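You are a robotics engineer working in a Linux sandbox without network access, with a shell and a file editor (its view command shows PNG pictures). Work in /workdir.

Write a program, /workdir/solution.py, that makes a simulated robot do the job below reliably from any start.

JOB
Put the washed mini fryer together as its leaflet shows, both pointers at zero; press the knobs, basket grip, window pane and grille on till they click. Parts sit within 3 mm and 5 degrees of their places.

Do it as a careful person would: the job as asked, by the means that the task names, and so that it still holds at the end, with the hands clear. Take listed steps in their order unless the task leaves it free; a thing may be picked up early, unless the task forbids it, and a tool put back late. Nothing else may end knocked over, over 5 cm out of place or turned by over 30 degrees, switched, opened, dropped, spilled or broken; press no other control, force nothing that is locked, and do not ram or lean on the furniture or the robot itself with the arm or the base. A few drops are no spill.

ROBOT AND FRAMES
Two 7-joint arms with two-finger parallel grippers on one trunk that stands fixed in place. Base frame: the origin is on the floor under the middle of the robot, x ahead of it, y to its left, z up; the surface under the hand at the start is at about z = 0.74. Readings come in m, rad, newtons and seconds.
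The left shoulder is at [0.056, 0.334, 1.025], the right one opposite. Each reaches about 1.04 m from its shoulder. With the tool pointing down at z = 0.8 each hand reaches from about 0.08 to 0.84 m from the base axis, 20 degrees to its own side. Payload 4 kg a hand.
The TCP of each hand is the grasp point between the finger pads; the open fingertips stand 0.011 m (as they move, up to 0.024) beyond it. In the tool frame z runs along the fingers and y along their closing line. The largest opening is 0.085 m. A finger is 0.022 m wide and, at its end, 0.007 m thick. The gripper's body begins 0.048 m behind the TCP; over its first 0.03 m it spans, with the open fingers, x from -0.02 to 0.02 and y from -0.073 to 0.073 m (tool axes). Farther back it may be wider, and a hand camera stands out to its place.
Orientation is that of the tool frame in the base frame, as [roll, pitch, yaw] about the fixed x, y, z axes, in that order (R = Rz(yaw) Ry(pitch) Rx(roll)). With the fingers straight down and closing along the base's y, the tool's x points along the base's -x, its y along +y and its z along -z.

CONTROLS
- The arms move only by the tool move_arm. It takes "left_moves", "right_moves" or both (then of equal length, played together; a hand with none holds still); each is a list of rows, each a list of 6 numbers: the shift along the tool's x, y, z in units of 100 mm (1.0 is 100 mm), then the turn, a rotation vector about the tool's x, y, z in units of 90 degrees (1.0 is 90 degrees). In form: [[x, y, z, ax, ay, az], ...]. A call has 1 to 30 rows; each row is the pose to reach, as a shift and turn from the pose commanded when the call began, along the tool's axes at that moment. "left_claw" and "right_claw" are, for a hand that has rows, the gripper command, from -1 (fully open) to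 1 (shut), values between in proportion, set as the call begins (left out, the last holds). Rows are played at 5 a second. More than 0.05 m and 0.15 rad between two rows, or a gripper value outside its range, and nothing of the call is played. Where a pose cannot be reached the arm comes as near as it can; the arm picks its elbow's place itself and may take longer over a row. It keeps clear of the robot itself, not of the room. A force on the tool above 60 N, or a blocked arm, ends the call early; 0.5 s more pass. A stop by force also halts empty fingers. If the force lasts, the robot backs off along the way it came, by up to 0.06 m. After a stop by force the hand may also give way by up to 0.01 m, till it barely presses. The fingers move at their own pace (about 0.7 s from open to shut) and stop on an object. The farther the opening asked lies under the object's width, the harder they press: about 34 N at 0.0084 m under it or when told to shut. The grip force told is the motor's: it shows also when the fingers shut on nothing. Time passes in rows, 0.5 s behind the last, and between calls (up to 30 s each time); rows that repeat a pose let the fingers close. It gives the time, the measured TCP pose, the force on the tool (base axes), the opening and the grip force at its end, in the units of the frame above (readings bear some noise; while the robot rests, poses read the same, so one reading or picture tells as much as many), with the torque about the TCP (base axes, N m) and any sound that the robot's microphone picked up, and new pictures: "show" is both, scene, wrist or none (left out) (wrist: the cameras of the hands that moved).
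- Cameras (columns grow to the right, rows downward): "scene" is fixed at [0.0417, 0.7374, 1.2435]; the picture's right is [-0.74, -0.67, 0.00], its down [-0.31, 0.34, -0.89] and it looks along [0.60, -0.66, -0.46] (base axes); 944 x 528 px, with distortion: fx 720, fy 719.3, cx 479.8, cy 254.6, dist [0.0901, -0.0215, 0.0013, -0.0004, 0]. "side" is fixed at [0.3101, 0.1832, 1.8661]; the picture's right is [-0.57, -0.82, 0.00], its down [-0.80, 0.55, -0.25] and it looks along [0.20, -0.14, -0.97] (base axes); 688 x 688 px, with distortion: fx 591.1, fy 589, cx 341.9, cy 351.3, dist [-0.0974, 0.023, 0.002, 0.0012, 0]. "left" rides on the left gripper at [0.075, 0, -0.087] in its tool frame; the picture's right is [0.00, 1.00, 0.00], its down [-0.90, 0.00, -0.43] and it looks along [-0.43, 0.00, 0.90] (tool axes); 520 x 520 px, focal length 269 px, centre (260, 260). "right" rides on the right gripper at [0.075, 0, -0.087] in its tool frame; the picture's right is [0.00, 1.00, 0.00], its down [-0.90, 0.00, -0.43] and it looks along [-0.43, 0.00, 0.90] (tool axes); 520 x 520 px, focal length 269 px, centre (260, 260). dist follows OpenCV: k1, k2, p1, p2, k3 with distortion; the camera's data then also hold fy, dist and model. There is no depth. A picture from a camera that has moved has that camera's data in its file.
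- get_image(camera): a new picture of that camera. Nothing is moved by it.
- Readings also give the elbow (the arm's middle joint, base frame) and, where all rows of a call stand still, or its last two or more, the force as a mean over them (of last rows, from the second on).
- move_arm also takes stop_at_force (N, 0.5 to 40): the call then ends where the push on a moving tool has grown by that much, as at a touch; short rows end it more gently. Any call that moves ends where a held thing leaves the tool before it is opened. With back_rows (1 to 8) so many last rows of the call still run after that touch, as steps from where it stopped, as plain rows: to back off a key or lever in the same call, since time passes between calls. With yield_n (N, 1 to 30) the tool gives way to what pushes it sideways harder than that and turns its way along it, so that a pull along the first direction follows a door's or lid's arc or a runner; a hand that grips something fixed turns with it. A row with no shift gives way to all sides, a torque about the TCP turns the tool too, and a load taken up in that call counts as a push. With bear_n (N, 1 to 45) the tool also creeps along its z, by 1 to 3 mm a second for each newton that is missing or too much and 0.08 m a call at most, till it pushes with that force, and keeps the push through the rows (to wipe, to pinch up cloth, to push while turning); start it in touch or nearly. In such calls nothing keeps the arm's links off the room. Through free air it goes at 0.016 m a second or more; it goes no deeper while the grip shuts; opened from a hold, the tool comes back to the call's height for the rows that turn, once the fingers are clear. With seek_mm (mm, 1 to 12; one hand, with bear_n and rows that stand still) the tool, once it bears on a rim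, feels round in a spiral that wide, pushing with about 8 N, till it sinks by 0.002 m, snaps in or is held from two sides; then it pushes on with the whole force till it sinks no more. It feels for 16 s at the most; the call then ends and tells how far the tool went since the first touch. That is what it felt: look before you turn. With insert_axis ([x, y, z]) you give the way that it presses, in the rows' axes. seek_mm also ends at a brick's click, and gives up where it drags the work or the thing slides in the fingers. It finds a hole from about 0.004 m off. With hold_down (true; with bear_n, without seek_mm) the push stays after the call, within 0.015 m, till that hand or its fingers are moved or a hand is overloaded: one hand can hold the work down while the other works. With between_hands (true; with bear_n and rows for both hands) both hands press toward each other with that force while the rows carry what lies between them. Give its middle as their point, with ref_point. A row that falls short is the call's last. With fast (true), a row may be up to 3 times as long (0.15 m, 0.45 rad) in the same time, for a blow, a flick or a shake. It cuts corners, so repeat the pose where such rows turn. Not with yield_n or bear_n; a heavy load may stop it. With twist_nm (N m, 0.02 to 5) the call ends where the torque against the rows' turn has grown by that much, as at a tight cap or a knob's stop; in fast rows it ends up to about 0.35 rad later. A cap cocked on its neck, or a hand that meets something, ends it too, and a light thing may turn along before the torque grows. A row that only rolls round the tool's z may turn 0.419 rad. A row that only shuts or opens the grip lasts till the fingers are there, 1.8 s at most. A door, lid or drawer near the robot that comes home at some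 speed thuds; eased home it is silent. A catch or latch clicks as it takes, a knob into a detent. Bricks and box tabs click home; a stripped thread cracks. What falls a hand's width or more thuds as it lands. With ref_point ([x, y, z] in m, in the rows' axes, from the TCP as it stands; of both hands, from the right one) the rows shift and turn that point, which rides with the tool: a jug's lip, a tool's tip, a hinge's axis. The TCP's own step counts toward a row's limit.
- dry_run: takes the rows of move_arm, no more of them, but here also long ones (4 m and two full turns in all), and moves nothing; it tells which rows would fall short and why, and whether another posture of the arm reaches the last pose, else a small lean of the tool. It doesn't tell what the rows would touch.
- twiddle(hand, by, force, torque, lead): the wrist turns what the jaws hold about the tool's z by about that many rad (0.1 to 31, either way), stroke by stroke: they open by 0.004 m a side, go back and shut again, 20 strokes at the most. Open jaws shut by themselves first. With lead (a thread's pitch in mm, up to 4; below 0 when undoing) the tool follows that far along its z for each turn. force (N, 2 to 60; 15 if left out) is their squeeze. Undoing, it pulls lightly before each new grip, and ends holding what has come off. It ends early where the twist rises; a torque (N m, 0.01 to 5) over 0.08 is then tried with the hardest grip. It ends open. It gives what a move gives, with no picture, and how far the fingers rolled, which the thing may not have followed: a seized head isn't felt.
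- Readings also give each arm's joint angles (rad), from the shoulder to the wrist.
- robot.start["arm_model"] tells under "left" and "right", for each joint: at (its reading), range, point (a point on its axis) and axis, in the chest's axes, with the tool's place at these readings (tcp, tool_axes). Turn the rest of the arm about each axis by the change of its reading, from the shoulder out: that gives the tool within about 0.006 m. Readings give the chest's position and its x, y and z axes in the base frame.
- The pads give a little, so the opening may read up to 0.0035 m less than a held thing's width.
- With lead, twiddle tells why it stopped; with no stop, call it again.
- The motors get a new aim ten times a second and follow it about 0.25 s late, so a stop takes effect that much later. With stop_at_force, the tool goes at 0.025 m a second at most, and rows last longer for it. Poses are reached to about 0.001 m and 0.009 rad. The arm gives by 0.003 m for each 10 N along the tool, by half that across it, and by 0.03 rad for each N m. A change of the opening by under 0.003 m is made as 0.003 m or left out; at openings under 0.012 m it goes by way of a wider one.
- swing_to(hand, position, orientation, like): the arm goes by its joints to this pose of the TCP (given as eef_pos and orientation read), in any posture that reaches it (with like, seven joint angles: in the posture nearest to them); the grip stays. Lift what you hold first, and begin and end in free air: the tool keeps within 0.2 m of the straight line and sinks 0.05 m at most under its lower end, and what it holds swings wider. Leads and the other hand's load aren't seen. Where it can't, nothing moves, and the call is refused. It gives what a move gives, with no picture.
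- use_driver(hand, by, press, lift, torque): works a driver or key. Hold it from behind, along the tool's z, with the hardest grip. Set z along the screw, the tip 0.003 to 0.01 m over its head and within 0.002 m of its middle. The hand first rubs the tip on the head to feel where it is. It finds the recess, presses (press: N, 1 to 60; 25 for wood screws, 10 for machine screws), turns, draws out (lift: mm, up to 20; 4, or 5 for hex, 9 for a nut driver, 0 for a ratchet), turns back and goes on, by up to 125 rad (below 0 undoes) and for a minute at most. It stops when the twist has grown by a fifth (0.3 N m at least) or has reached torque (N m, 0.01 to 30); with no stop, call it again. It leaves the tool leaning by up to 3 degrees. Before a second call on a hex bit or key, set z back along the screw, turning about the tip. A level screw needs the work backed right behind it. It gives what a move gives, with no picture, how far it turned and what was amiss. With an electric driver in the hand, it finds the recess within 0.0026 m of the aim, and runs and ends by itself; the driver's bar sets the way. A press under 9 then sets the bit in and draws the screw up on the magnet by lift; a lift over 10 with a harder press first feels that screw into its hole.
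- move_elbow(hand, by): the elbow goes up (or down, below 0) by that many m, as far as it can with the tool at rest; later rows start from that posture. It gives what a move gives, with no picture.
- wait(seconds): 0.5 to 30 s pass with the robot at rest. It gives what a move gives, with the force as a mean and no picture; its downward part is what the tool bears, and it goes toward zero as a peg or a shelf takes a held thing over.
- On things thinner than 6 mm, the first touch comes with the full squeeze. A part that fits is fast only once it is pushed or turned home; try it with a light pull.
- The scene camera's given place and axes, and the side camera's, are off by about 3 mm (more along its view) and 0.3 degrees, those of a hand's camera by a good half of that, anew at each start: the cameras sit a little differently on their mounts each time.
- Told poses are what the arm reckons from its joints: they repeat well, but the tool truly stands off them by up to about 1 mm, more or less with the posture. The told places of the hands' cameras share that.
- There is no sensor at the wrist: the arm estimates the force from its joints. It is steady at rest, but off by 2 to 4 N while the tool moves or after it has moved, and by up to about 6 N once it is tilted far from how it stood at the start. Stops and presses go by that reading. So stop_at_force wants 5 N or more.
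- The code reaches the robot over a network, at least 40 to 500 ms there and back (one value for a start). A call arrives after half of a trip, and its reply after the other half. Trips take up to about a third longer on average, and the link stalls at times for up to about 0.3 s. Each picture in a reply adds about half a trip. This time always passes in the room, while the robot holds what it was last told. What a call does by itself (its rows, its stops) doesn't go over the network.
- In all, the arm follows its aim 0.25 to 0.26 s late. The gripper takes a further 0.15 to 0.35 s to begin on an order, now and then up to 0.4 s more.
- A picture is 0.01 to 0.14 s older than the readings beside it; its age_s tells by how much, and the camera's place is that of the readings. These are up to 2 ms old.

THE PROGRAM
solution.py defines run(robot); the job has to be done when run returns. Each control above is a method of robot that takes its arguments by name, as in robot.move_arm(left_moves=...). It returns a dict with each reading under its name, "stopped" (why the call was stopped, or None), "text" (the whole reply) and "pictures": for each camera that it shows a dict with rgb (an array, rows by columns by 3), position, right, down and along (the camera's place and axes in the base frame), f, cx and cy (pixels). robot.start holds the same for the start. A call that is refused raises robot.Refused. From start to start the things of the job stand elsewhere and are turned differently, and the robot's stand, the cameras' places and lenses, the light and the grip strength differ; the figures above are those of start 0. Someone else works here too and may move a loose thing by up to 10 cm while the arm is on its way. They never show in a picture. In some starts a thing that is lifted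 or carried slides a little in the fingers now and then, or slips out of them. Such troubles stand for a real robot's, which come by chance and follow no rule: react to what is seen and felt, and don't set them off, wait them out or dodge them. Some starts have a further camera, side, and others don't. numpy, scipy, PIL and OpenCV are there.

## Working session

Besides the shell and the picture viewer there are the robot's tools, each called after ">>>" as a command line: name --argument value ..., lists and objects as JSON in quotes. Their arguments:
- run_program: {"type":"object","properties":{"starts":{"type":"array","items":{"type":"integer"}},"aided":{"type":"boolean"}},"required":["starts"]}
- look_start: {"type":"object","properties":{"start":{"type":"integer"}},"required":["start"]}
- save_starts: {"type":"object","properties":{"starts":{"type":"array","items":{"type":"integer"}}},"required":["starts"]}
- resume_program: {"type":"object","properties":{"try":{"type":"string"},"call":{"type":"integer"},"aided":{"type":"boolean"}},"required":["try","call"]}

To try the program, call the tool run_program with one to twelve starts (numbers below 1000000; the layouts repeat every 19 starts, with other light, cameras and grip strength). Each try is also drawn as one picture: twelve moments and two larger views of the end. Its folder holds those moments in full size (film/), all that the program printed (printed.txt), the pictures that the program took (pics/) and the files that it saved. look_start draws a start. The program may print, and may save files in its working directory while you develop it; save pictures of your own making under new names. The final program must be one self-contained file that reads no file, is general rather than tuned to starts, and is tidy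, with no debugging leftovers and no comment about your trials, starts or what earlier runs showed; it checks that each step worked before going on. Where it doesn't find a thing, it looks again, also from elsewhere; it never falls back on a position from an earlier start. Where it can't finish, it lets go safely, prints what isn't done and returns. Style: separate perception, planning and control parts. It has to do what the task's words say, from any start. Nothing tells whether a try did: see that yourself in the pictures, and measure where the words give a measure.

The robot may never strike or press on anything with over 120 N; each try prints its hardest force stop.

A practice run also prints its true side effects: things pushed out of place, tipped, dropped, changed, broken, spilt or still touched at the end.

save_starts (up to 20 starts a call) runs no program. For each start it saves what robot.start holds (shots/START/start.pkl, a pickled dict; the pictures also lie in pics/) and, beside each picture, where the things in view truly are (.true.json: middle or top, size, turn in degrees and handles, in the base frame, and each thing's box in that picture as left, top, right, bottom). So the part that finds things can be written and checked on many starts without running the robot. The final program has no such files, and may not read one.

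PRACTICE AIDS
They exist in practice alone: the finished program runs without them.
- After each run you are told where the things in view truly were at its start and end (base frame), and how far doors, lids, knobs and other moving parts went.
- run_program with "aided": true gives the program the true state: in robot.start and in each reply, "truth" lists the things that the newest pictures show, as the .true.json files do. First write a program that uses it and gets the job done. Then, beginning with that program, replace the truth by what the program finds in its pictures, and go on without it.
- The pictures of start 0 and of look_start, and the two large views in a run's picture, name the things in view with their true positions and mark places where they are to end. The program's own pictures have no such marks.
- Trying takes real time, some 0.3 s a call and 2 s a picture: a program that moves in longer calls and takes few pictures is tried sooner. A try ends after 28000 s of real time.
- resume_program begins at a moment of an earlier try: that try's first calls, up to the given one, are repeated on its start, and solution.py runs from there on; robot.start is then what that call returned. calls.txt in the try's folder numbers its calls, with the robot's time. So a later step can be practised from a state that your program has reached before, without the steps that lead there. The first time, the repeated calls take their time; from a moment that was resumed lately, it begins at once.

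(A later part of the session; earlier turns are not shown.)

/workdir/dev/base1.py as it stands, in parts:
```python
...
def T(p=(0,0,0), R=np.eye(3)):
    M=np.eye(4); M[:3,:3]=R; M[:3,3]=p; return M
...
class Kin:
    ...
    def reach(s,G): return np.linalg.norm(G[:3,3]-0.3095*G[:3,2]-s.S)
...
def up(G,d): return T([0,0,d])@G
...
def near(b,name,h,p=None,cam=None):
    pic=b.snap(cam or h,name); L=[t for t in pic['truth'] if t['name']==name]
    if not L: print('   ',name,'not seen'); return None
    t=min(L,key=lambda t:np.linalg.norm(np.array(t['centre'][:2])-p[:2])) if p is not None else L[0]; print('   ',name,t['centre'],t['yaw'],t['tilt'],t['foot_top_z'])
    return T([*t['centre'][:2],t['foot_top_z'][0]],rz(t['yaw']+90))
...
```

View /workdir/v/m.png

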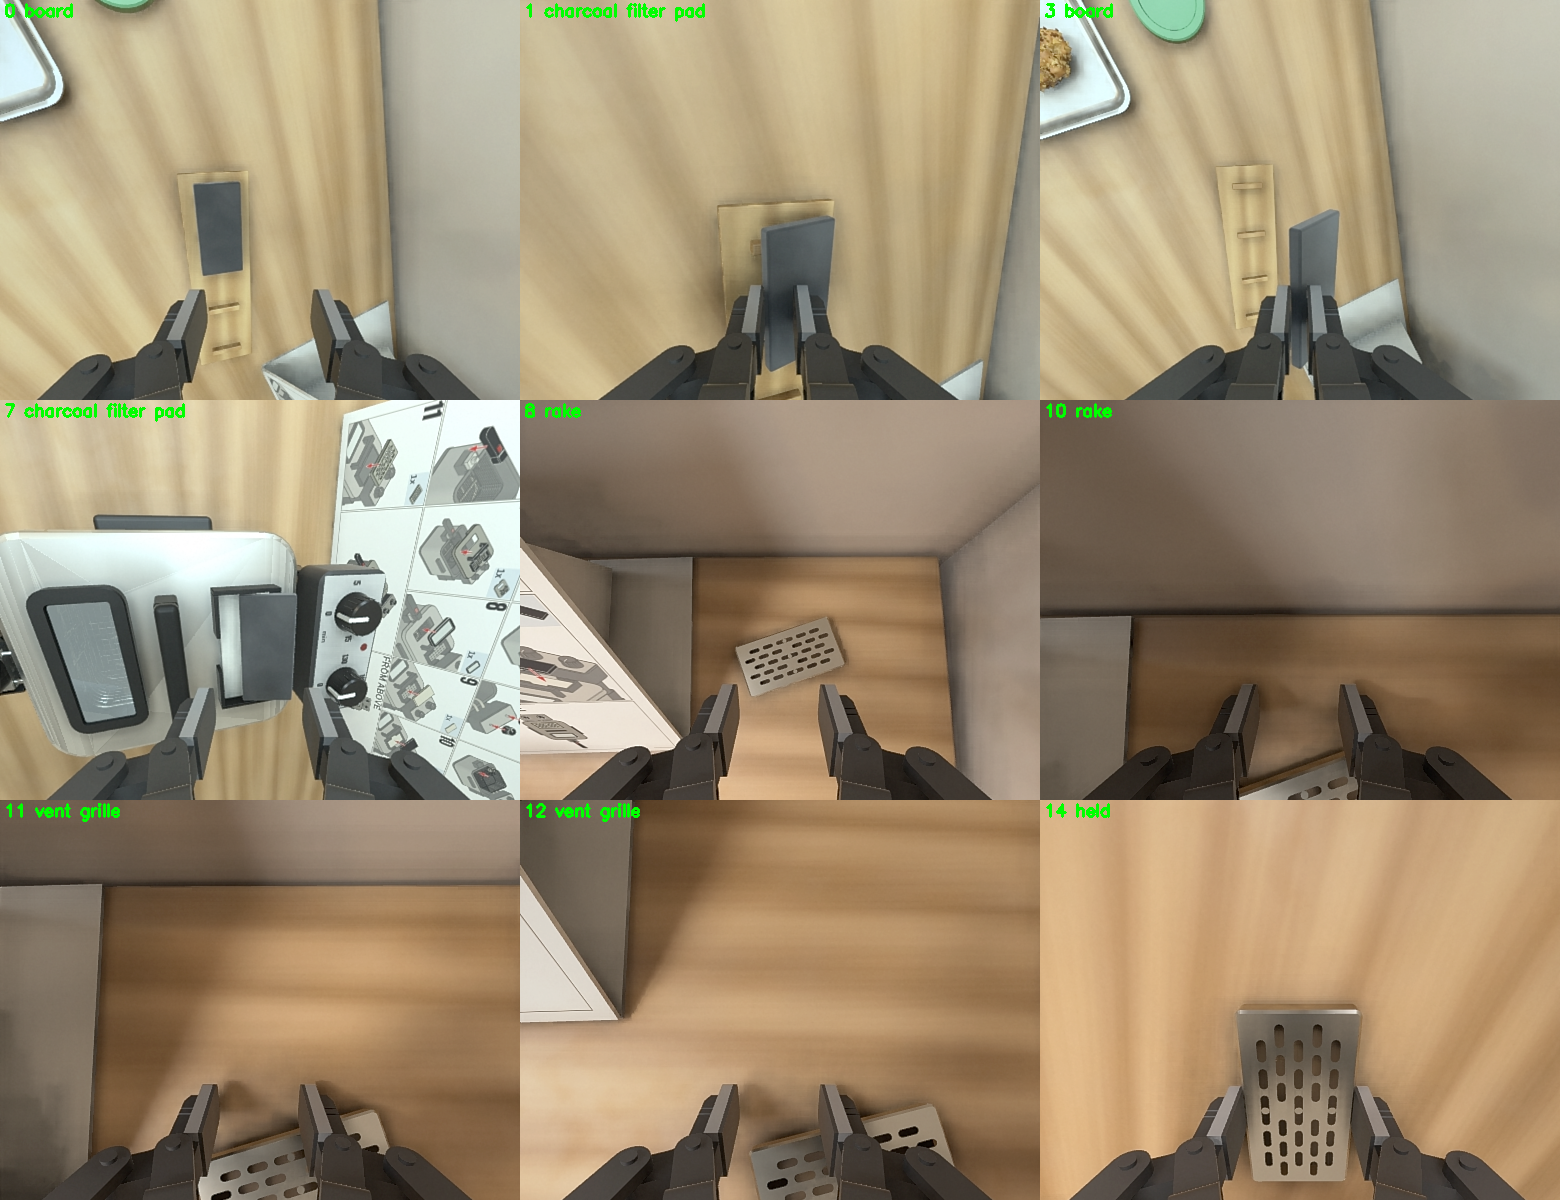

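```bash
cd /workdir; python3 - <<'E'
import json,glob,pickle,numpy as np
for s in range(19):
    th={}
    for f in glob.glob(f'shots/{s}/pics/*.true.json'):
        for t in json.load(open(f))['things']: th[t['name']+(str(t['centre'][1]) if 'knob' in t['name'] else '')]=t
    st=pickle.load(open(f'shots/{s}/start.pkl','rb'))
    g=lambda n:('%.3f %.3f %4d'%(*th[n]['centre'][:2],th[n]['yaw']+90) if n in th else '-')
    print(s,'z',th['mini fryer housing']['foot_top_z'][0],'H',g('mini fryer housing'),'|leaf',g('mini fryer leaflet'),'|pale',g('grease filter pad'),'|dark',g('charcoal filter pad'),'|gr',g('vent grille'),'|tray',g('draining tray'),np.round(st['chest position'],3),np.round(st['left_eef_pos'],2),np.round(st['right_eef_pos'],2))
print({(t['name'],tuple(t['size'])) for f in glob.glob('shots/*/pics/*.true.json') for t in json.load(open(f))['things'] if not any(k in t['name'] for k in('fryer h','pad','knob','grip','pane','grille','pan','heat','basket','cover'))})
E
```

```text
0 z 0.74 H 0.603 -0.050    0 |leaf - |pale 0.776 0.225  -18 |dark 0.810 0.335  -18 |gr 0.890 -0.376   19 |tray - [-0.    -0.     1.025] [0.45 0.31 1.09] [ 0.45 -0.1   1.06]
1 z 0.74 H 0.603 -0.050    0 |leaf - |pale 0.778 0.241    2 |dark 0.773 0.356    2 |gr 0.799 -0.377   12 |tray - [-0.     0.     1.025] [0.46 0.28 1.04] [ 0.44 -0.13  1.06]
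2 z 0.74 H 0.603 -0.050    0 |leaf - |pale 0.840 0.251    4 |dark 0.832 0.366    4 |gr 0.774 -0.409  -27 |tray - [ 0.    -0.     1.025] [0.53 0.34 1.  ] [ 0.45 -0.09  1.06]
3 z 0.74 H 0.603 -0.050    0 |leaf - |pale 0.780 0.258    3 |dark 0.774 0.373    3 |gr 0.805 -0.372    3 |tray - [0.    0.    1.025] [0.41 0.22 1.11] [ 0.52 -0.17  1.04]
4 z 0.74 H 0.603 -0.050    0 |leaf - |pale 0.833 0.245  -21 |dark 0.875 0.352  -21 |gr 0.736 -0.277   10 |tray - [ 0.    -0.     1.025] [0.52 0.34 1.02] [ 0.53 -0.11  1.03]
5 z 0.74 H 0.603 -0.050    0 |leaf - |pale 0.785 0.277   -3 |dark 0.791 0.392   -3 |gr 0.803 -0.395  -27 |tray - [ 0.    -0.     1.025] [0.51 0.36 1.03] [ 0.44 -0.13  1.05]
6 z 0.74 H 0.603 -0.050    0 |leaf - |pale 0.802 0.245  -29 |dark 0.858 0.345  -29 |gr 0.720 -0.268    3 |tray - [ 0.    -0.     1.025] [0.4  0.24 1.11] [ 0.44 -0.12  1.07]
7 z 0.74 H 0.603 -0.050    0 |leaf - |pale 0.777 0.266   -9 |dark 0.796 0.379   -9 |gr 0.835 -0.403   -6 |tray - [ 0.    -0.     1.025] [0.43 0.34 1.07] [ 0.45 -0.08  1.04]
8 z 0.74 H 0.603 -0.050    0 |leaf - |pale 0.780 0.246   -2 |dark 0.783 0.361   -2 |gr 0.880 -0.366   33 |tray - [ 0.    -0.     1.025] [0.53 0.34 1.01] [ 0.52 -0.16  1.03]
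9 z 0.74 H 0.603 -0.050    0 |leaf - |pale 0.813 0.261   11 |dark 0.791 0.374   11 |gr 0.708 -0.307   -6 |tray - [ 0.    -0.     1.025] [0.47 0.28 1.04] [ 0.44 -0.13  1.05]
10 z 0.74 H 0.603 -0.050    0 |leaf - |pale 0.779 0.231    3 |dark 0.773 0.346    3 |gr 0.839 -0.367  -29 |tray - [-0.     0.     1.025] [0.47 0.27 1.05] [ 0.44 -0.14  1.05]
11 z 0.74 H 0.603 -0.050    0 |leaf - |pale 0.777 0.234   -1 |dark 0.779 0.349   -1 |gr 0.775 -0.408   16 |tray - [0.    0.    1.025] [0.44 0.31 1.09] [ 0.45 -0.09  1.03]
12 z 0.74 H 0.603 -0.050    0 |leaf - |pale 0.778 0.254  -18 |dark 0.814 0.363  -18 |gr 0.698 -0.449   -2 |tray - [0.    0.    1.025] [0.46 0.28 1.03] [ 0.51 -0.18  1.04]
13 z 0.74 H 0.603 -0.050    0 |leaf 0.896 -0.044   -2 |pale 0.784 0.267   -4 |dark 0.793 0.382   -4 |gr 0.821 -0.369  -14 |tray - [0.    0.    1.025] [0.51 0.35 1.1 ] [ 0.53 -0.13  1.02]
14 z 0.74 H 0.603 -0.050    0 |leaf - |pale 0.774 0.253   -7 |dark 0.788 0.368   -7 |gr 0.805 -0.386  -11 |tray - [0.    0.    1.024] [0.49 0.4  1.07] [ 0.53 -0.11  1.02]
15 z 0.74 H 0.603 -0.050    0 |leaf - |pale 0.809 0.251   -2 |dark 0.813 0.366   -2 |gr 0.789 -0.367  -14 |tray - [ 0.    -0.     1.025] [0.44 0.32 1.11] [ 0.45 -0.09  1.05]
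16 z 0.74 H 0.603 -0.050    0 |leaf - |pale 0.778 0.234    2 |dark 0.774 0.349    2 |gr 0.905 -0.365   21 |tray - [0.    0.    1.025] [0.46 0.28 1.08] [ 0.45 -0.1   1.04]
17 z 0.74 H 0.603 -0.050    0 |leaf - |pale 0.775 0.247    4 |dark 0.767 0.362    4 |gr 0.880 -0.334    4 |tray - [ 0.    -0.     1.025] [0.46 0.29 1.1 ] [ 0.45 -0.1   1.06]
18 z 0.74 H 0.603 -0.050    0 |leaf - |pale 0.825 0.232    1 |dark 0.823 0.347    1 |gr 0.715 -0.293   -7 |tray - [0.    0.    1.025] [0.46 0.28 1.08] [ 0.45 -0.08  1.07]
{('golden spring roll', (0.099, 0.029, 0.023)), ('drying board', (0.21, 0.06, 0.013)), ('small nugget', (0.049, 0.038, 0.021)), ('mini fryer leaflet', (0.42, 0.193, 0.265))}
```

```bash
mkdir -p /workdir/src; cd /workdir/src; cat > 00_geometry.py <<'E'
"""Put the mini fryer together, part by part, in the order of its leaflet.

The parts are found in the hand cameras' pictures by fitting models of their edges.  Each is
gripped, checked in the fingers, lowered onto its seat by touch, pressed where it has to click
and then looked at again.  Lengths are in metres, except in the tables of the parts, which are
in millimetres; angles are in degrees.
"""
from dataclasses import dataclass, field, replace
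from itertools import product

import cv2
import numpy as np
from scipy import ndimage
from scipy.spatial.transform import Rotation

# ======================================================================================
# Geometry
# ======================================================================================

MM = 0.001
TABLE = 0.74
UP = np.array([0.0, 0.0, 1.0])
DOWN = np.diag([-1.0, 1.0, -1.0])       # fingers down, the camera on the robot's side


def turn(vector):
    """Rotation matrix of a rotation vector given in degrees."""
    return Rotation.from_rotvec(vector, degrees=True).as_matrix()


def frame(position=(0, 0, 0), rotation=np.eye(3)):
    pose = np.eye(4)
    pose[:3, :3], pose[:3, 3] = rotation, position
    return pose


def level(x, y, z, yaw=0.0):
    return frame((x, y, z), turn(UP * yaw))


def inverse(pose):
    return frame(-pose[:3, :3].T @ pose[:3, 3], pose[:3, :3].T)


def carry(pose, points):
    return np.asarray(points) @ pose[:3, :3].T + pose[:3, 3]


def raised(pose, height):
    return frame(UP * height) @ pose


def yaw_of(pose):
    return np.degrees(np.arctan2(pose[1, 0], pose[0, 0]))


def tilt_of(pose):
    return np.degrees(np.arccos(np.clip(pose[2, 2], -1, 1)))


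def wrapped(angle, period=360.0):
    return (angle + period / 2) % period - period / 2


def apart(first, second):
    """Distance and angle between two poses."""
    step = inverse(first) @ second
    return np.linalg.norm(step[:3, 3]), np.degrees(Rotation.from_matrix(step[:3, :3]).magnitude())


def between(first, second, share):
    step = inverse(first) @ second
    vector = Rotation.from_matrix(step[:3, :3]).as_rotvec(degrees=True)
    return first @ frame(step[:3, 3] * share, turn(vector * share))


def tool_axes(spin, lean=(0.0, 0.0)):
    """Axes of a tool spun about the vertical, its fingers leaning out along the vector `lean`."""
    return turn((lean[1], -lean[0], 0.0)) @ turn(UP * spin) @ DOWN


def spin_and_lean(pose):
    """The reverse of tool_axes."""
    along = pose[:3, 2]
    out = np.linalg.norm(along[:2])
    lean = along[:2] / max(out, 1e-9) * np.degrees(np.arctan2(out, -along[2]))
    return yaw_of(turn((-lean[1], lean[0], 0.0)) @ pose[:3, :3] @ DOWN), lean


# ======================================================================================
# The gripper
# ======================================================================================

HANDS = ('left', 'right')
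WIDEST = 0.085
FINGER_HALF_WIDTH = 0.011
FINGER_THICKNESS = 0.007
CAMERA_PLACE = np.array([0.075, 0.0, -0.087])
CAMERA_AXES = turn((0, -25.5, 0)) @ np.array([[0.0, -1, 0], [1, 0, 0], [0, 0, 1]])


def finger_reach(gap):
    """How far the fingertips stand beyond the TCP; they swing forward as they shut."""
    return np.sqrt(0.0568 ** 2 - (0.03706 - (WIDEST - gap) / 2) ** 2) - 0.03203


def finger_points(gap):
    """Points on the slim ends of the fingers, in the tool's frame."""
    return np.array([(x, side * (gap / 2 + out), finger_reach(gap) - back)
                     for x in (-FINGER_HALF_WIDTH, 0, FINGER_HALF_WIDTH) for side in (-1, 1)
                     for out in (0, FINGER_THICKNESS) for back in (0, 0.012, 0.024)])


def body_points(gap):
    """Points on the knuckles, the palm, the camera and the wrist, in the tool's frame."""
    tip, half = finger_reach(gap), gap / 2
    knuckles = [(x, side * y, z) for x in (-0.014, 0.014) for side in (-1, 1) for y, z in (
        (half + 0.016, tip - 0.038), (half + 0.031, tip - 0.050), (0.061 + half / 5, -0.064), (0.068, -0.088))]
    palm = list(product((-0.02, 0.02), (-0.02, 0.02), (-0.05,)))
    fittings = list(product((-0.07, 0.06, 0.10), (-0.025, 0, 0.025), (-0.08, -0.125)))
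    wrist = [(radius * np.cos(a), radius * np.sin(a), z) for a in np.radians(range(0, 360, 45))
             for radius, z in ((0.04, -0.08), (0.045, -0.12), (0.05, -0.17), (0.05, -0.24), (0.05, -0.33))]
    return np.array(knuckles + palm + fittings + wrist + [(0.10, 0, -0.16)])


def hand_points(gap):
    return np.vstack([finger_points(gap), body_points(gap)])

E
cat > 10_parts.py <<'E'

# ======================================================================================
# The parts
# ======================================================================================
# A part's frame lies in the middle of its underside and is turned as in the finished fryer,
# whose basket grip points along -x.

@dataclass(frozen=True)
class Grasp:
    tools: tuple            # the tool's pose in the part's frame; two of them for both hands
    width: float
    opening: float
    cost: float
    seats: bool             # the fingers leave room to set the part onto its seat


def pinches(places, width, opening, spins, rolls=(0,), slants=(0,), cost=0.0, seats=True):
    """Grasps whose fingertips come down to `places`, rolled about and slanted along their closing line."""
    grasps = []
    for spin, roll, slant in product(spins, sorted({s * r for r in rolls for s in (1, -1)}),
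                                     sorted({s * r for r in slants for s in (1, -1)})):
        axes = tool_axes(spin) @ turn((slant, roll, 0))
        back = UP * FINGER_HALF_WIDTH * abs(np.sin(np.radians(roll))) - axes[:, 2] * finger_reach(width * MM)
        tools = tuple(frame(np.array(place) * MM + back, axes) for place in places)
        grasps.append(Grasp(tools, width * MM, opening * MM, cost + abs(roll) + 2 * abs(slant), seats))
    return grasps


@dataclass(frozen=True)
class Kind:
    boxes: tuple            # (x, y, length, breadth, bottom, top) of the blocks that enclose it
    grasps: tuple = ()
    period: float = 360.0   # it looks and fits the same after this turn
    entry: float = 0.0      # the height over its seat from which it has to come straight down
    slack: float = 2.5      # held this near to its seat's height, it is in
    press: tuple = ()       # (x, y, z, opening) for the fingertips, if it has to click

    @property
    def height(self):
        return max(box[5] for box in self.boxes) * MM

    @property
    def corners(self):
        return np.array([(x + a * length / 2, y + b * breadth / 2, z) for x, y, length, breadth, *ends in self.boxes
                         for a in (-1, 1) for b in (-1, 1) for z in ends]) * MM

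    @property
    def underside(self):
        """Points all over the bottoms of the blocks."""
        return np.array([(x + a, y + b, bottom) for x, y, length, breadth, bottom, _ in self.boxes
                         for a in np.linspace(-length / 2, length / 2, 2 + int(length) // 30)
                         for b in np.linspace(-breadth / 2, breadth / 2, 2 + int(breadth) // 30)]) * MM


ACROSS_X, ACROSS_Y = (90, 270), (180, 0)
PAD = Kind(
    boxes=((0, 0, 38, 82, 0, 7),), period=180, entry=16, slack=4.5,
    grasps=(*pinches([(0, 0, 1.2)], 38, 52, ACROSS_X, (0, 5), (0, 3, 6)),
            *pinches([(0, 0, 2.6)], 38, 52, ACROSS_X, (0, 5), (3,), cost=4),
            *pinches([(0, 0, -2.5)], 82, 85, ACROSS_Y, (10, 15, 20, 25, 30), seats=False),
            *pinches([(0, 0, 0.8)], 82, 85, ACROSS_Y, (0, 5, 10, 15), cost=30, seats=False)))
KINDS = {
    'leaflet': Kind(boxes=tuple((17 * i / 2, 0, 193 - 17 * i, 420, 0, min(24 * (i + 1), 268)) for i in range(12))),
    'housing': Kind(boxes=((0, 0, 180, 150, 0, 120), (0, 0, 90, 178, 80, 108), (116, 0, 56, 88, 0, 75),
                           (-108, 0, 36, 38, 90, 127))),
    'pan': Kind(
        boxes=((0, 0, 188, 158, 0, 92),), period=180, entry=96,
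        grasps=pinches([(0, 73.5, 69), (0, -73.5, 69)], 11, 40, ACROSS_Y, (10, 15, 20, 25, 30, 35, 40))),
    'heater': Kind(
        boxes=((82, 0, 52, 112, 0, 128), (82, 0, 8, 64, 128, 137), (-26, 0, 164, 104, 0, 12),
               (32, 0, 50, 60, 0, 110)), entry=86, slack=3.5,
        grasps=pinches([(82, 0, 99)], 52, 75, ACROSS_X, (0, 10, 16, 22, 28, 34))),
    'knob': Kind(
        boxes=((0, 0, 27, 27, 0, 17),), entry=10, slack=3.5, press=(2, 0, 16, 0),
        grasps=(*pinches([(0, 0, 2.2)], 25.5, 42, ACROSS_Y, (0, 10, 16, 22, 28, 34)),
                *pinches([(0, 0, 2.2)], 25.5, 42, (160, 200, 140, 220, 40, 320), (0, 10, 16, 22, 28, 34), cost=6))),
    'basket': Kind(
        boxes=((25, 0, 128, 114, 0, 59), (-64, 0, 50, 26, 50, 81), (-77.5, 0, 13, 12, 81, 93)), entry=76,
        grasps=pinches([(-77.5, 0, 82.7)], 13, 32, ACROSS_X, (0, 6, 12))),
    'grip': Kind(
        boxes=((0, 0, 104, 23, 0, 18),), entry=13, slack=3.5, press=(40, 0, 18, 0),
        grasps=pinches([(40, 0, 3)], 22, 42, ACROSS_Y, (0, 8, 14, 20, 26, 32))),
    'cover': Kind(
        boxes=((0, 0, 188, 158, 0, 22), (0, 0, 13, 80, 22, 54), (51.5, 0, 46, 90, 22, 37)), entry=30,
        grasps=pinches([(0, 0, 38)], 13, 32, ACROSS_X, (0, 8, 14, 20, 26))),
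    'pane': Kind(
        boxes=((0, 0, 50, 100, 0, 13),), period=180, entry=8, press=(0, 0, 12.5, 33),
        grasps=pinches([(0, 0, 6)], 50, 66, ACROSS_X, (0, 6, 12), (0, 3))),
    'pale pad': PAD,
    'dark pad': PAD,
    'grille': Kind(
        boxes=((0, 0, 52, 96, 0, 11),), period=180, entry=11, slack=3.0, press=(0, 0, 11, 33),
        grasps=(*pinches([(0, 0, 2.5)], 52, 68, ACROSS_X, (0, 6, 12, 18)),
                *pinches([(0, 0, 4)], 52, 68, ACROSS_X, (0, 6, 12), (4,)))),
}


@dataclass(eq=False)
class Part:
    name: str
    kind_name: str
    host: 'Part' = None     # the part that it is fitted to
    place: tuple = (0, 0, 0)    # its seat in the host's frame
    pose: np.ndarray = None
    fitted: bool = False
    clicked: bool = False

    @property
    def kind(self):
        return KINDS[self.kind_name]

    @property
    def seat(self):
        return self.host.pose @ frame(np.array(self.place) * MM)

    def seats(self):
        return [self.seat @ level(0, 0, 0, yaw) for yaw in np.arange(0, 360, self.kind.period)]


def fryer_parts():
    """The housing and what is fitted to it, in the order of the leaflet's steps."""
    housing = Part('housing', 'housing', fitted=True)
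    pan = Part('oil pan', 'pan', housing, (0, 0, 31))
    heater = Part('heating unit', 'heater', pan, (40.7, 0, 9))
    basket = Part('basket', 'basket', pan, (-37, 0, 18))
    cover = Part('cover', 'cover', pan, (0, 0, 85))
    return [housing, pan, heater,
            Part('temperature knob', 'knob', heater, (83, -28, 128)),
            Part('timer knob', 'knob', heater, (83, 28, 128)),
            basket,
            Part('basket grip', 'grip', basket, (-117.3, 0, 82)),
            cover,
            Part('window pane', 'pane', cover, (-48.2, 0, 18)),
            Part('grease filter pad', 'pale pad', cover, (51.5, 0, 22)),
            Part('charcoal filter pad', 'dark pad', cover, (51.5, 0, 29)),
            Part('grille', 'grille', cover, (51.5, 0, 28))]

E
cat > 30_planning.py <<'E'

# ======================================================================================
# Planning
# ======================================================================================

BACK_WALL, SIDE_WALL = 0.985, -0.53
FOOD_SIDE, FOOD_HEIGHT = 0.44, 0.04     # trays stand on the table beyond this y


class Arm:
    """What one arm can reach with its elbow up."""
    UPPER, FORE, WRIST, STRETCH = 0.4208, 0.3143, 0.3095, 0.722

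    def __init__(self, hand, start):
        self.side = 1 if hand == 'left' else -1
        self.shoulder = np.array(start['chest position']) + (0.056, 0.334 * self.side, 0)
        self.limits = np.array(start['arm_model'][hand]['range'])
        self.home = frame((0.43, 0.30 * self.side, 1.04), tool_axes(180))

    def to_wrist(self, tool):
        return tool[:3, 3] - self.WRIST * tool[:3, 2] - self.shoulder

    def elbow(self, tool):
        span = self.to_wrist(tool)
        length = min(np.linalg.norm(span), self.UPPER + self.FORE - 0.002)
        out = span / np.linalg.norm(span)
        over = UP - out * out[2]
        along = (self.UPPER ** 2 - self.FORE ** 2 + length ** 2) / (2 * length)
        return self.shoulder + out * along + over / np.linalg.norm(over) * np.sqrt(self.UPPER ** 2 - along ** 2)

    def joints(self, tool):
        upper = (self.elbow(tool) - self.shoulder) / self.UPPER
        fore = self.to_wrist(tool) - upper * self.UPPER
        fore /= np.linalg.norm(fore)
        hinge = np.cross(upper, fore) / np.linalg.norm(np.cross(upper, fore))
        first, second = (np.column_stack([np.cross(hinge, link), hinge, link]) for link in (upper, fore))
        q1, q2, q3 = Rotation.from_matrix(first).as_euler('ZYZ')
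        q5, q6, q7 = Rotation.from_matrix(second.T @ tool[:3, :3] @ turn(UP * 180)).as_euler('ZYZ')
        return np.array([-q1, q2, q3, np.arccos(upper @ fore), q5, q6, q7]) * np.tile((self.side, 1), 4)[:7]

    def reaches(self, tool):
        if not 0.3 < np.linalg.norm(self.to_wrist(tool)) <= self.STRETCH:
            return False
        joints = self.joints(tool)
        margin = np.array([0.05, 0.05, 0.05, 0.05, 0.05, 0.08, 0.35])
        return bool(joints[5] > 0.3 and np.all(joints > self.limits[:, 0] + margin)
                    and np.all(joints < self.limits[:, 1] - margin))

    def drawn_in(self, tool):
        """The level shift that brings a pose within reach."""
        span = self.to_wrist(tool)
        out = np.linalg.norm(span[:2])
        allowed = np.sqrt(max(self.STRETCH ** 2 - span[2] ** 2, 0.04))
        return np.append(span[:2] * min(allowed / out - 1, 0), 0)

    def unwound(self, tool):
        """The tool's spin, counted so that it doesn't pass the stop of the last joint."""
        span = self.to_wrist(tool)
        bearing = np.degrees(np.arctan2(span[1], span[0]))
        return bearing + (spin_and_lean(tool)[0] - bearing) % 360


class Room:
    """The table, the walls and the blocks of some parts, as things to keep clear of."""

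    def __init__(self, parts):
        self.blocks = [(inverse(part.pose), np.array(part.kind.boxes, float) * MM, part.pose)
                       for part in parts if part.pose is not None]

    def clearance(self, points, table=True):
        x, y, z = points.T
        least = min(BACK_WALL - x.max(), y.min() - SIDE_WALL, z.min() - TABLE if table else 1,
                    np.maximum(FOOD_SIDE - y, z - TABLE - FOOD_HEIGHT).min())
        for into, boxes, _ in self.blocks:
            local = carry(into, points)[:, None]
            out = np.dstack([abs(local[..., :2] - boxes[:, :2]) - boxes[:, 2:4] / 2,
                             np.maximum(boxes[:, 4] - local[..., 2], local[..., 2] - boxes[:, 5])])
            least = min(least, (np.linalg.norm(np.maximum(out, 0), axis=2) + np.minimum(out.max(axis=2), 0)).min())
        return least

    def lift_needed(self, points, margin):
        """How far the points have to be raised to pass over everything."""
        floor = np.where(points[:, 1] > FOOD_SIDE - margin, TABLE + FOOD_HEIGHT, TABLE + 0.01)
        for into, boxes, pose in self.blocks:
            local = carry(into, np.column_stack([points[:, :2], np.full(len(points), pose[2, 3])]))[:, None, :2]
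            over = np.all(abs(local - boxes[:, :2]) < boxes[:, 2:4] / 2 + margin, axis=2)
            floor = np.maximum(floor, (over * (pose[2, 3] + boxes[:, 5])).max(axis=1))
        return max((floor + margin - points[:, 2]).max(), 0.0)


def plan_route(room, carriers, start, goal, points, margin=0.02, lowest=0.0):
    """Poses from `start` to `goal` that keep `points`, given in the tool's frame, above everything.

    `carriers` lists the arms that come along, each with its tool's pose in the leading tool's frame.
    """
    arm = carriers[0][0]
    ends = np.array([[*pose[:3, 3], arm.unwound(pose), *spin_and_lean(pose)[1]] for pose in (start, goal)])
    change = ends[1] - ends[0]
    count = 2 + int(max(np.linalg.norm(change[:2]) / 0.015, np.linalg.norm(change[3:]) / 6))
    line = np.linspace(ends[0], ends[1], count)
    line[:, 2] = max(ends[:, 2].min(), lowest)
    poses = [frame(row[:3], tool_axes(row[3], row[4:])) for row in line]
    for _ in range(3):
        for pose in poses:
            for carrier, offset in carriers:
                pose[:3, 3] += carrier.drawn_in(pose @ offset)
            placed = carry(pose, points)
            pose[:2, 3] += min(BACK_WALL - placed[:, 0].max(), 0), max(SIDE_WALL - placed[:, 1].min(), 0)
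        heights = np.array([pose[2, 3] + room.lift_needed(carry(pose, points), margin) for pose in poses])
        heights[[0, -1]] = np.maximum(heights[[0, -1]], ends[:, 2])
        steps = np.maximum(abs(np.arange(count)[:, None] - np.arange(count)) - 1, 0)
        for pose, height in zip(poses, (heights - 0.02 * steps).max(axis=1)):
            pose[2, 3] = height
    return poses + [goal]


def plan_view(room, arms, target, distance, hands=HANDS, avoid=()):
    """A hand and a pose from which its camera looks down on `target`, as steeply as it can."""
    sight = CAMERA_AXES @ (0, -0.37, 1) / np.hypot(0.37, 1)
    points = hand_points(WIDEST)
    options = []
    for hand, spin, slope in product(hands, (180, 225, 135, 270, 90), (0, 8, 16, 24, 32, 40, 50)):
        out = (target - arms[hand].shoulder)[:2]
        axes = tool_axes(spin, out / np.linalg.norm(out) * slope)
        tool = frame(target - axes @ (sight * distance + CAMERA_PLACE), axes)
        options.append((slope + abs(spin - 180) / 10 + 20 * np.linalg.norm(out), hand, tool))
    for _, hand, tool in sorted(options, key=lambda option: option[0]):
        fresh = all(apart(tool, earlier)[1] > 40 for earlier in avoid)
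        if fresh and arms[hand].reaches(tool) and room.clearance(carry(tool, points)) > 0.02:
            return hand, tool
    return None


@dataclass
class Hold:
    """A part, the hands that take it, their poses in its frame and the pose that it is to get."""
    part: Part
    hands: tuple
    grasp: Grasp
    tools: tuple
    goal: np.ndarray

    def at(self, pose):
        return {hand: pose @ tool for hand, tool in zip(self.hands, self.tools)}


def grasp_works(parts, arms, hold, pose, opening, rise):
    """Whether the hands can come straight down from `rise` to the part at `pose`."""
    others = [part for part in parts if part is not hold.part]
    on_fryer = pose[2, 3] > TABLE + 0.025
    around_body = Room(others)
    around_fingers = Room([part for part in others if not (on_fryer and part.fitted)])
    for hand, tool in hold.at(pose).items():
        if not (arms[hand].reaches(tool) and arms[hand].reaches(raised(tool, rise))):
            return False
        shut = carry(tool, finger_points(hold.grasp.width))
        if (shut[:, 2].min() < TABLE + 0.0005
                or around_fingers.clearance(carry(tool, finger_points(opening)), table=False) < 0.002
                or around_body.clearance(carry(tool, body_points(opening))) < 0.005):
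            return False
    return True


def plan_hold(parts, arms, part, pose, goals, seating):
    """The cheapest way to take the part at `pose` and bring it to one of `goals`, or None."""
    options = []
    for grasp, goal in product(part.kind.grasps, goals):
        if grasp.seats or not seating:
            turning = abs(wrapped(yaw_of(goal) - yaw_of(pose)))
            for hands in ([HANDS, HANDS[::-1]] if len(grasp.tools) == 2 else [(hand,) for hand in HANDS]):
                hold = Hold(part, hands, grasp, grasp.tools, goal)
                tool = pose @ grasp.tools[0]
                crossing = -100 * sum(arms[hand].side * at[1, 3] for hand, at in hold.at(pose).items())
                facing = 3 * (tool[1, 0] < -0.5) + 8 * (tool[0, 0] < -0.7)
                options.append((grasp.cost + turning / 10 + crossing + facing, hold))
    rise = part.kind.entry * MM + 0.015 if seating else 0.03
    for _, hold in sorted(options, key=lambda option: option[0]):
        crossed = len(hold.hands) == 2 and any(
            hold.at(end)['left'][1, 3] < hold.at(end)['right'][1, 3] + 0.09 for end in (pose, hold.goal))
        if (not crossed and grasp_works(parts, arms, hold, pose, hold.grasp.opening, 0.04)
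                and grasp_works(parts, arms, hold, hold.goal, hold.grasp.width + 0.008, rise)):
            return hold
    return None


def bare_spots(parts, part, near):
    """Poses on the bare table around the fryer where the part has room, the nearest first."""
    room = Room([other for other in parts if other is not part])
    spots = [level(x, y, TABLE) for x in np.arange(0.42, 0.71, 0.04) for y in np.arange(-0.38, 0.31, 0.04)]
    spots.sort(key=lambda spot: np.linalg.norm(spot[:2, 3] - near[:2, 3]))
    outline = part.kind.underside + UP * 0.003
    return [spot for spot in spots if room.clearance(carry(spot, outline), table=False) > 0.045]


def plan_regrasp(parts, arms, part):
    """A hold that takes the part to a bare spot from where it can be taken to its seat, or None."""
    yaws = np.arange(0, 360, part.kind.period)
    for spot in bare_spots(parts, part, part.pose)[:40:2]:
        if plan_hold(parts, arms, part, spot, part.seats(), seating=True):
            hold = plan_hold(parts, arms, part, part.pose, [spot @ level(0, 0, 0, yaw) for yaw in yaws], seating=False)
            if hold:
                return hold
    return None


def plan_rake(parts, arms, part):
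    """Hand, opening and the two ends of a stroke that draws a flat part nearer with the fingertips."""
    room = Room([other for other in parts if other is not part])
    outline = carry(part.pose, part.kind.underside)
    middle = outline.mean(axis=0)
    facing = wrapped(yaw_of(part.pose), 90)
    options = []
    for hand, share, slope, sideways, gap, stroke in product(
            HANDS, (1.0, 0.6, 0.0), range(10, 56, 5), (0, -10, 10, -20, 20), (0.04, 0.01), (0.09, 0.05)):
        heading = turn(UP * facing * share)
        tip = middle + heading[:, 0] * (((outline - middle) @ heading[:, 0]).max() + 0.012)
        axes = tool_axes(180 + facing * share, heading[:2, :2] @ (slope, sideways))
        tool = frame(tip - axes[:, 2] * finger_reach(gap), axes)
        tool = raised(tool, part.pose[2, 3] + 0.002 - carry(tool, finger_points(gap))[:, 2].min())
        cost = (slope + 2 * abs(sideways) + 20 * (1 - share) - 400 * gap - 300 * stroke
                - 100 * arms[hand].side * middle[1])
        options.append((cost, hand, gap, tool, -heading[:, 0] * (stroke + 0.012)))
    for _, hand, gap, tool, pull in sorted(options, key=lambda option: option[0]):
        shifts = [frame(pull * share) for share in (0, 0.25, 0.5, 0.75, 1)]
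        if (arms[hand].reaches(raised(tool, 0.03)) and all(arms[hand].reaches(shift @ tool) for shift in shifts)
                and all(room.clearance(carry(shift @ tool, hand_points(gap)), table=False) > 0.006 for shift in shifts)
                and all(room.clearance(carry(shift, outline + UP * 0.003), table=False) > 0.004 for shift in shifts[2:])):
            return hand, gap, tool, shifts[-1] @ tool
    return None


def plan_press(parts, arms, part):
    """Hand, opening and pose with which the fingertips rest on top of the part."""
    *top, gap = np.array(part.kind.press) * MM
    room = Room([other for other in parts if other is not part])
    for slope, hand, spin in product((0, 5, 10, 15, 20, 25), HANDS[::-1], ACROSS_X if gap else (180, 270, 90)):
        out = (part.pose[:3, 3] - arms[hand].shoulder)[:2]
        axes = tool_axes(yaw_of(part.pose) + spin, out / np.linalg.norm(out) * slope)
        tool = frame(carry(part.pose, top) - axes[:, 2] * finger_reach(gap), axes)
        tips = carry(tool, finger_points(gap))
        touching = tips[tips[:, 2] < tips[:, 2].min() + 0.001].mean(axis=0)
        tool[:3, 3] += carry(part.pose, top) - touching if not gap else UP * (carry(part.pose, top) - touching)
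        if arms[hand].reaches(raised(tool, 0.02)) and room.clearance(carry(tool, body_points(gap))) > 0.005:
            return hand, gap, tool
    return None

E
cat > 40_control.py <<'E'

# ======================================================================================
# Control
# ======================================================================================

class Setback(Exception):
    """A step didn't come off; the part has to be looked for and tried again."""


class Driver:
    """Moves the hands by poses in the base frame and keeps the newest readings."""
    ROWS, ROW_TURN = 30, 7.5

    def __init__(self, robot):
        self.robot = robot
        self.readings = robot.start
        self.aims = {hand: self.pose(hand) for hand in HANDS}
        self.snaps = 0

    def pose(self, hand):
        angles = self.readings[hand + '_orientation']
        return frame(self.readings[hand + '_eef_pos'], Rotation.from_euler('xyz', angles).as_matrix())

    def gap(self, hand):
        return self.readings[hand + '_finger_gap']

    def call(self, control, **arguments):
        try:
            self.readings = getattr(self.robot, control)(**arguments)
        except self.robot.Refused as refusal:
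            raise Setback(f'the robot refused a move ({refusal})') from refusal
        self.snaps += 'snap' in str(self.readings.get('heard', ''))
        return self.readings['stopped']

    def resync(self, hands):
        for hand in hands:
            self.aims[hand] = self.pose(hand)

    def move(self, paths, step=0.04, gap=None, touch=None):
        """Follow each hand's list of poses; True if they got to the end without a stop."""
        legs = [{hand: self.aims[hand] for hand in paths}] + [dict(zip(paths, poses)) for poses in zip(*paths.values())]
        lengths = [max(max(np.divide(apart(a[hand], b[hand]), (step, self.ROW_TURN))) for hand in paths)
                   for a, b in zip(legs, legs[1:])]
        marks = np.concatenate([[0], np.cumsum(np.maximum(lengths, 1e-6))])
        stations = np.interp(np.linspace(0, marks[-1], 2 + int(marks[-1]))[1:], marks, np.arange(len(legs)))
        rows = []
        for station in [*stations, stations[-1]]:
            leg = min(int(station), len(legs) - 2)
            rows.append({hand: between(legs[leg][hand], legs[leg + 1][hand], station - leg) for hand in paths})
        for first in range(0, len(rows), self.ROWS):
            batch = rows[first:first + self.ROWS]
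            arguments = {'stop_at_force': touch} if touch else {}
            for hand in paths:
                arguments[hand + '_moves'] = [self.row(self.aims[hand], poses[hand]) for poses in batch]
                if gap is not None:
                    arguments[hand + '_claw'] = self.claw(gap)
            if self.call('move_arm', **arguments):
                self.resync(paths)
                return False
            self.aims.update(batch[-1])
        if any(apart(self.aims[hand], self.pose(hand))[0] > 0.004 for hand in paths) and not touch:
            self.resync(paths)
        return True

    @staticmethod
    def row(start, goal):
        step = inverse(start) @ goal
        return [*map(float, step[:3, 3] * 10), *map(float, Rotation.from_matrix(step[:3, :3]).as_rotvec(degrees=True) / 90)]

    @staticmethod
    def claw(gap):
        return float(np.clip(1 - 2 * gap / WIDEST, -1, 1))

    def grip(self, hands, gap):
        arguments = {hand + '_moves': [[0.0] * 6] for hand in hands}
        self.call('move_arm', **arguments, **{hand + '_claw': self.claw(gap) for hand in hands})

    def bear(self, hand, force, rows=5, seek=None):
        """Press straight down with this force, feeling round for a hole if `seek` (mm) is given."""
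        arguments = {hand + '_moves': [[0.0] * 6] * rows, 'bear_n': force,
                     'insert_axis': (self.pose(hand)[:3, :3].T @ -UP).tolist()}
        self.call('move_arm', **arguments, **({'seek_mm': seek} if seek else {}))
        self.resync([hand])

    def swing(self, hand, tool, joints):
        angles = Rotation.from_matrix(tool[:3, :3]).as_euler('xyz')
        stopped = self.call('swing_to', hand=hand, position=tool[:3, 3].tolist(), orientation=angles.tolist(),
                            like=joints.tolist())
        self.aims[hand] = self.pose(hand) if stopped else tool

    def photograph(self, hand):
        return self.robot.get_image(camera=hand)['pictures'][hand]

E
python3 - <<'E'
import pickle,numpy as np
st=pickle.load(open('/workdir/shots/0/start.pkl','rb')); print(st['arm_model']['left']['range']); p=st['pictures']['left']
from scipy.spatial.transform import Rotation as R
M=R.from_euler('xyz',st['left_orientation']).as_matrix(); print(np.round(M.T@np.column_stack([p['right'],p['down'],p['along']]),4), M.T@(np.array(p['position'])-st['left_eef_pos']),p['f'],p.keys())
for s in range(0,19,3):
    st=pickle.load(open(f'/workdir/shots/{s}/start.pkl','rb'))
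    for h in('left','right'):
        p=st['pictures'][h]; M=R.from_euler('xyz',st[h+'_orientation']).as_matrix(); print(s,h,np.round(M.T@np.array(p['along']),3), np.round(M.T@(np.array(p['position'])-st[h+'_eef_pos']),4),p['f'],p['cx'],p['cy'],p['rgb'].shape)
E
```

```text
[[-3.05433, 3.05433], [-2.19911, 2.19911], [-3.05433, 3.05433], [0.03491, 2.53073], [-3.05433, 3.05433], [-2.04204, 2.04204], [-3.05433, 3.05433]]
[[ 6.000e-04 -9.028e-01 -4.300e-01]
 [ 1.000e+00  9.000e-04 -2.000e-04]
 [ 5.000e-04 -4.300e-01  9.028e-01]] [ 0.07489993  0.00010887 -0.08720005] 268.8 dict_keys(['position', 'right', 'down', 'along', 'f', 'cx', 'cy', 'age_s', 'rgb'])
0 left [-0.43  -0.     0.903] [ 0.0749  0.0001 -0.0872] 268.8 260.0 260.0 (520, 520, 3)
0 right [-0.429  0.     0.903] [ 0.0743  0.0002 -0.0873] 268.8 260.0 260.0 (520, 520, 3)
3 left [-0.43  -0.     0.903] [ 0.0748  0.0002 -0.0874] 268.8 260.0 260.0 (520, 520, 3)
3 right [-0.43  -0.001  0.903] [ 0.0752  0.0012 -0.0873] 268.8 260.0 260.0 (520, 520, 3)
6 left [-0.431  0.     0.902] [ 0.0748 -0.0001 -0.0873] 268.8 260.0 260.0 (520, 520, 3)
6 right [-0.432  0.     0.902] [ 0.075  -0.0006 -0.0871] 268.8 260.0 260.0 (520, 520, 3)
9 left [-0.43   0.002  0.903] [ 0.0754  0.0004 -0.0873] 268.8 260.0 260.0 (520, 520, 3)
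9 right [-0.431  0.002  0.902] [ 0.0755  0.0008 -0.0871] 268.8 260.0 260.0 (520, 520, 3)
12 left [-0.429  0.002  0.903] [ 0.0754  0.0001 -0.0874] 268.8 260.0 260.0 (520, 520, 3)
12 right [-0.429  0.001  0.903] [ 0.0752  0.0007 -0.0871] 268.8 260.0 260.0 (520, 520, 3)
15 left [-0.429  0.003  0.903] [ 0.0751 -0.0003 -0.0874] 268.8 260.0 260.0 (520, 520, 3)
15 right [-0.429  0.002  0.903] [ 0.0755 -0.0005 -0.0872] 268.8 260.0 260.0 (520, 520, 3)
18 left [-0.43   0.001  0.903] [ 0.0747 -0.0002 -0.0873] 268.8 260.0 260.0 (520, 520, 3)
18 right [-0.431  0.002  0.902] [ 0.0747 -0.0002 -0.0875] 268.8 260.0 260.0 (520, 520, 3)
```

```bash
cd /workdir; python3 - <<'E'
import pickle,numpy as np
from scipy.spatial.transform import Rotation as R
np.set_printoptions(precision=2,suppress=True,linewidth=200)
for r in('004','009','010'):
    S=pickle.load(open(f'/workdir/runs/{r}_start0/shots.pkl','rb'))
    for h in('left','right'):
        D=[];A=[]
        for p in S:
            if p['cam']==h:
                M=p['tool'][:3,:3]; D.append(M.T@(np.array(p['position'])-p['tool'][:3,3])*1e3); A.append(R.from_matrix(M.T@np.column_stack([p['right'],p['down'],p['along']])))
        m=R.concatenate(A).mean(); a=np.array([(x*m.inv()).as_rotvec()*1e3 for x in A])
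        print(r,h,len(D),np.mean(D,0),np.std(D,0),'mrad',a.std(0),m.as_matrix()[:,2]*1000)
print(S[0]['position'],S[0]['along'])
E
```

```text
004 left 23 [ 75.02  -0.05 -87.41] [0.22 0.27 0.33] mrad [0.97 1.22 0.61] [-429.97    0.26  902.84]
004 right 35 [ 75.27  -0.08 -87.09] [0.38 0.47 0.35] mrad [0.79 1.23 0.76] [-430.44    0.06  902.62]
009 left 7 [ 75.05   0.28 -87.28] [0.16 0.2  0.54] mrad [0.52 0.43 1.63] [-430.83   -0.06  902.43]
009 right 12 [ 75.38   0.37 -87.21] [0.19 0.35 0.89] mrad [0.77 0.73 2.9 ] [-430.66   -0.16  902.52]
010 left 7 [ 75.28   0.32 -87.41] [0.2  0.14 0.11] mrad [0.76 0.88 0.52] [-430.21    0.15  902.73]
010 right 12 [ 75.45   0.07 -87.19] [0.28 0.52 0.26] mrad [1.12 0.52 0.71] [-430.61   -0.2   902.54]
[0.8  0.42 0.98] [ 0.13 -0.5  -0.86]
```

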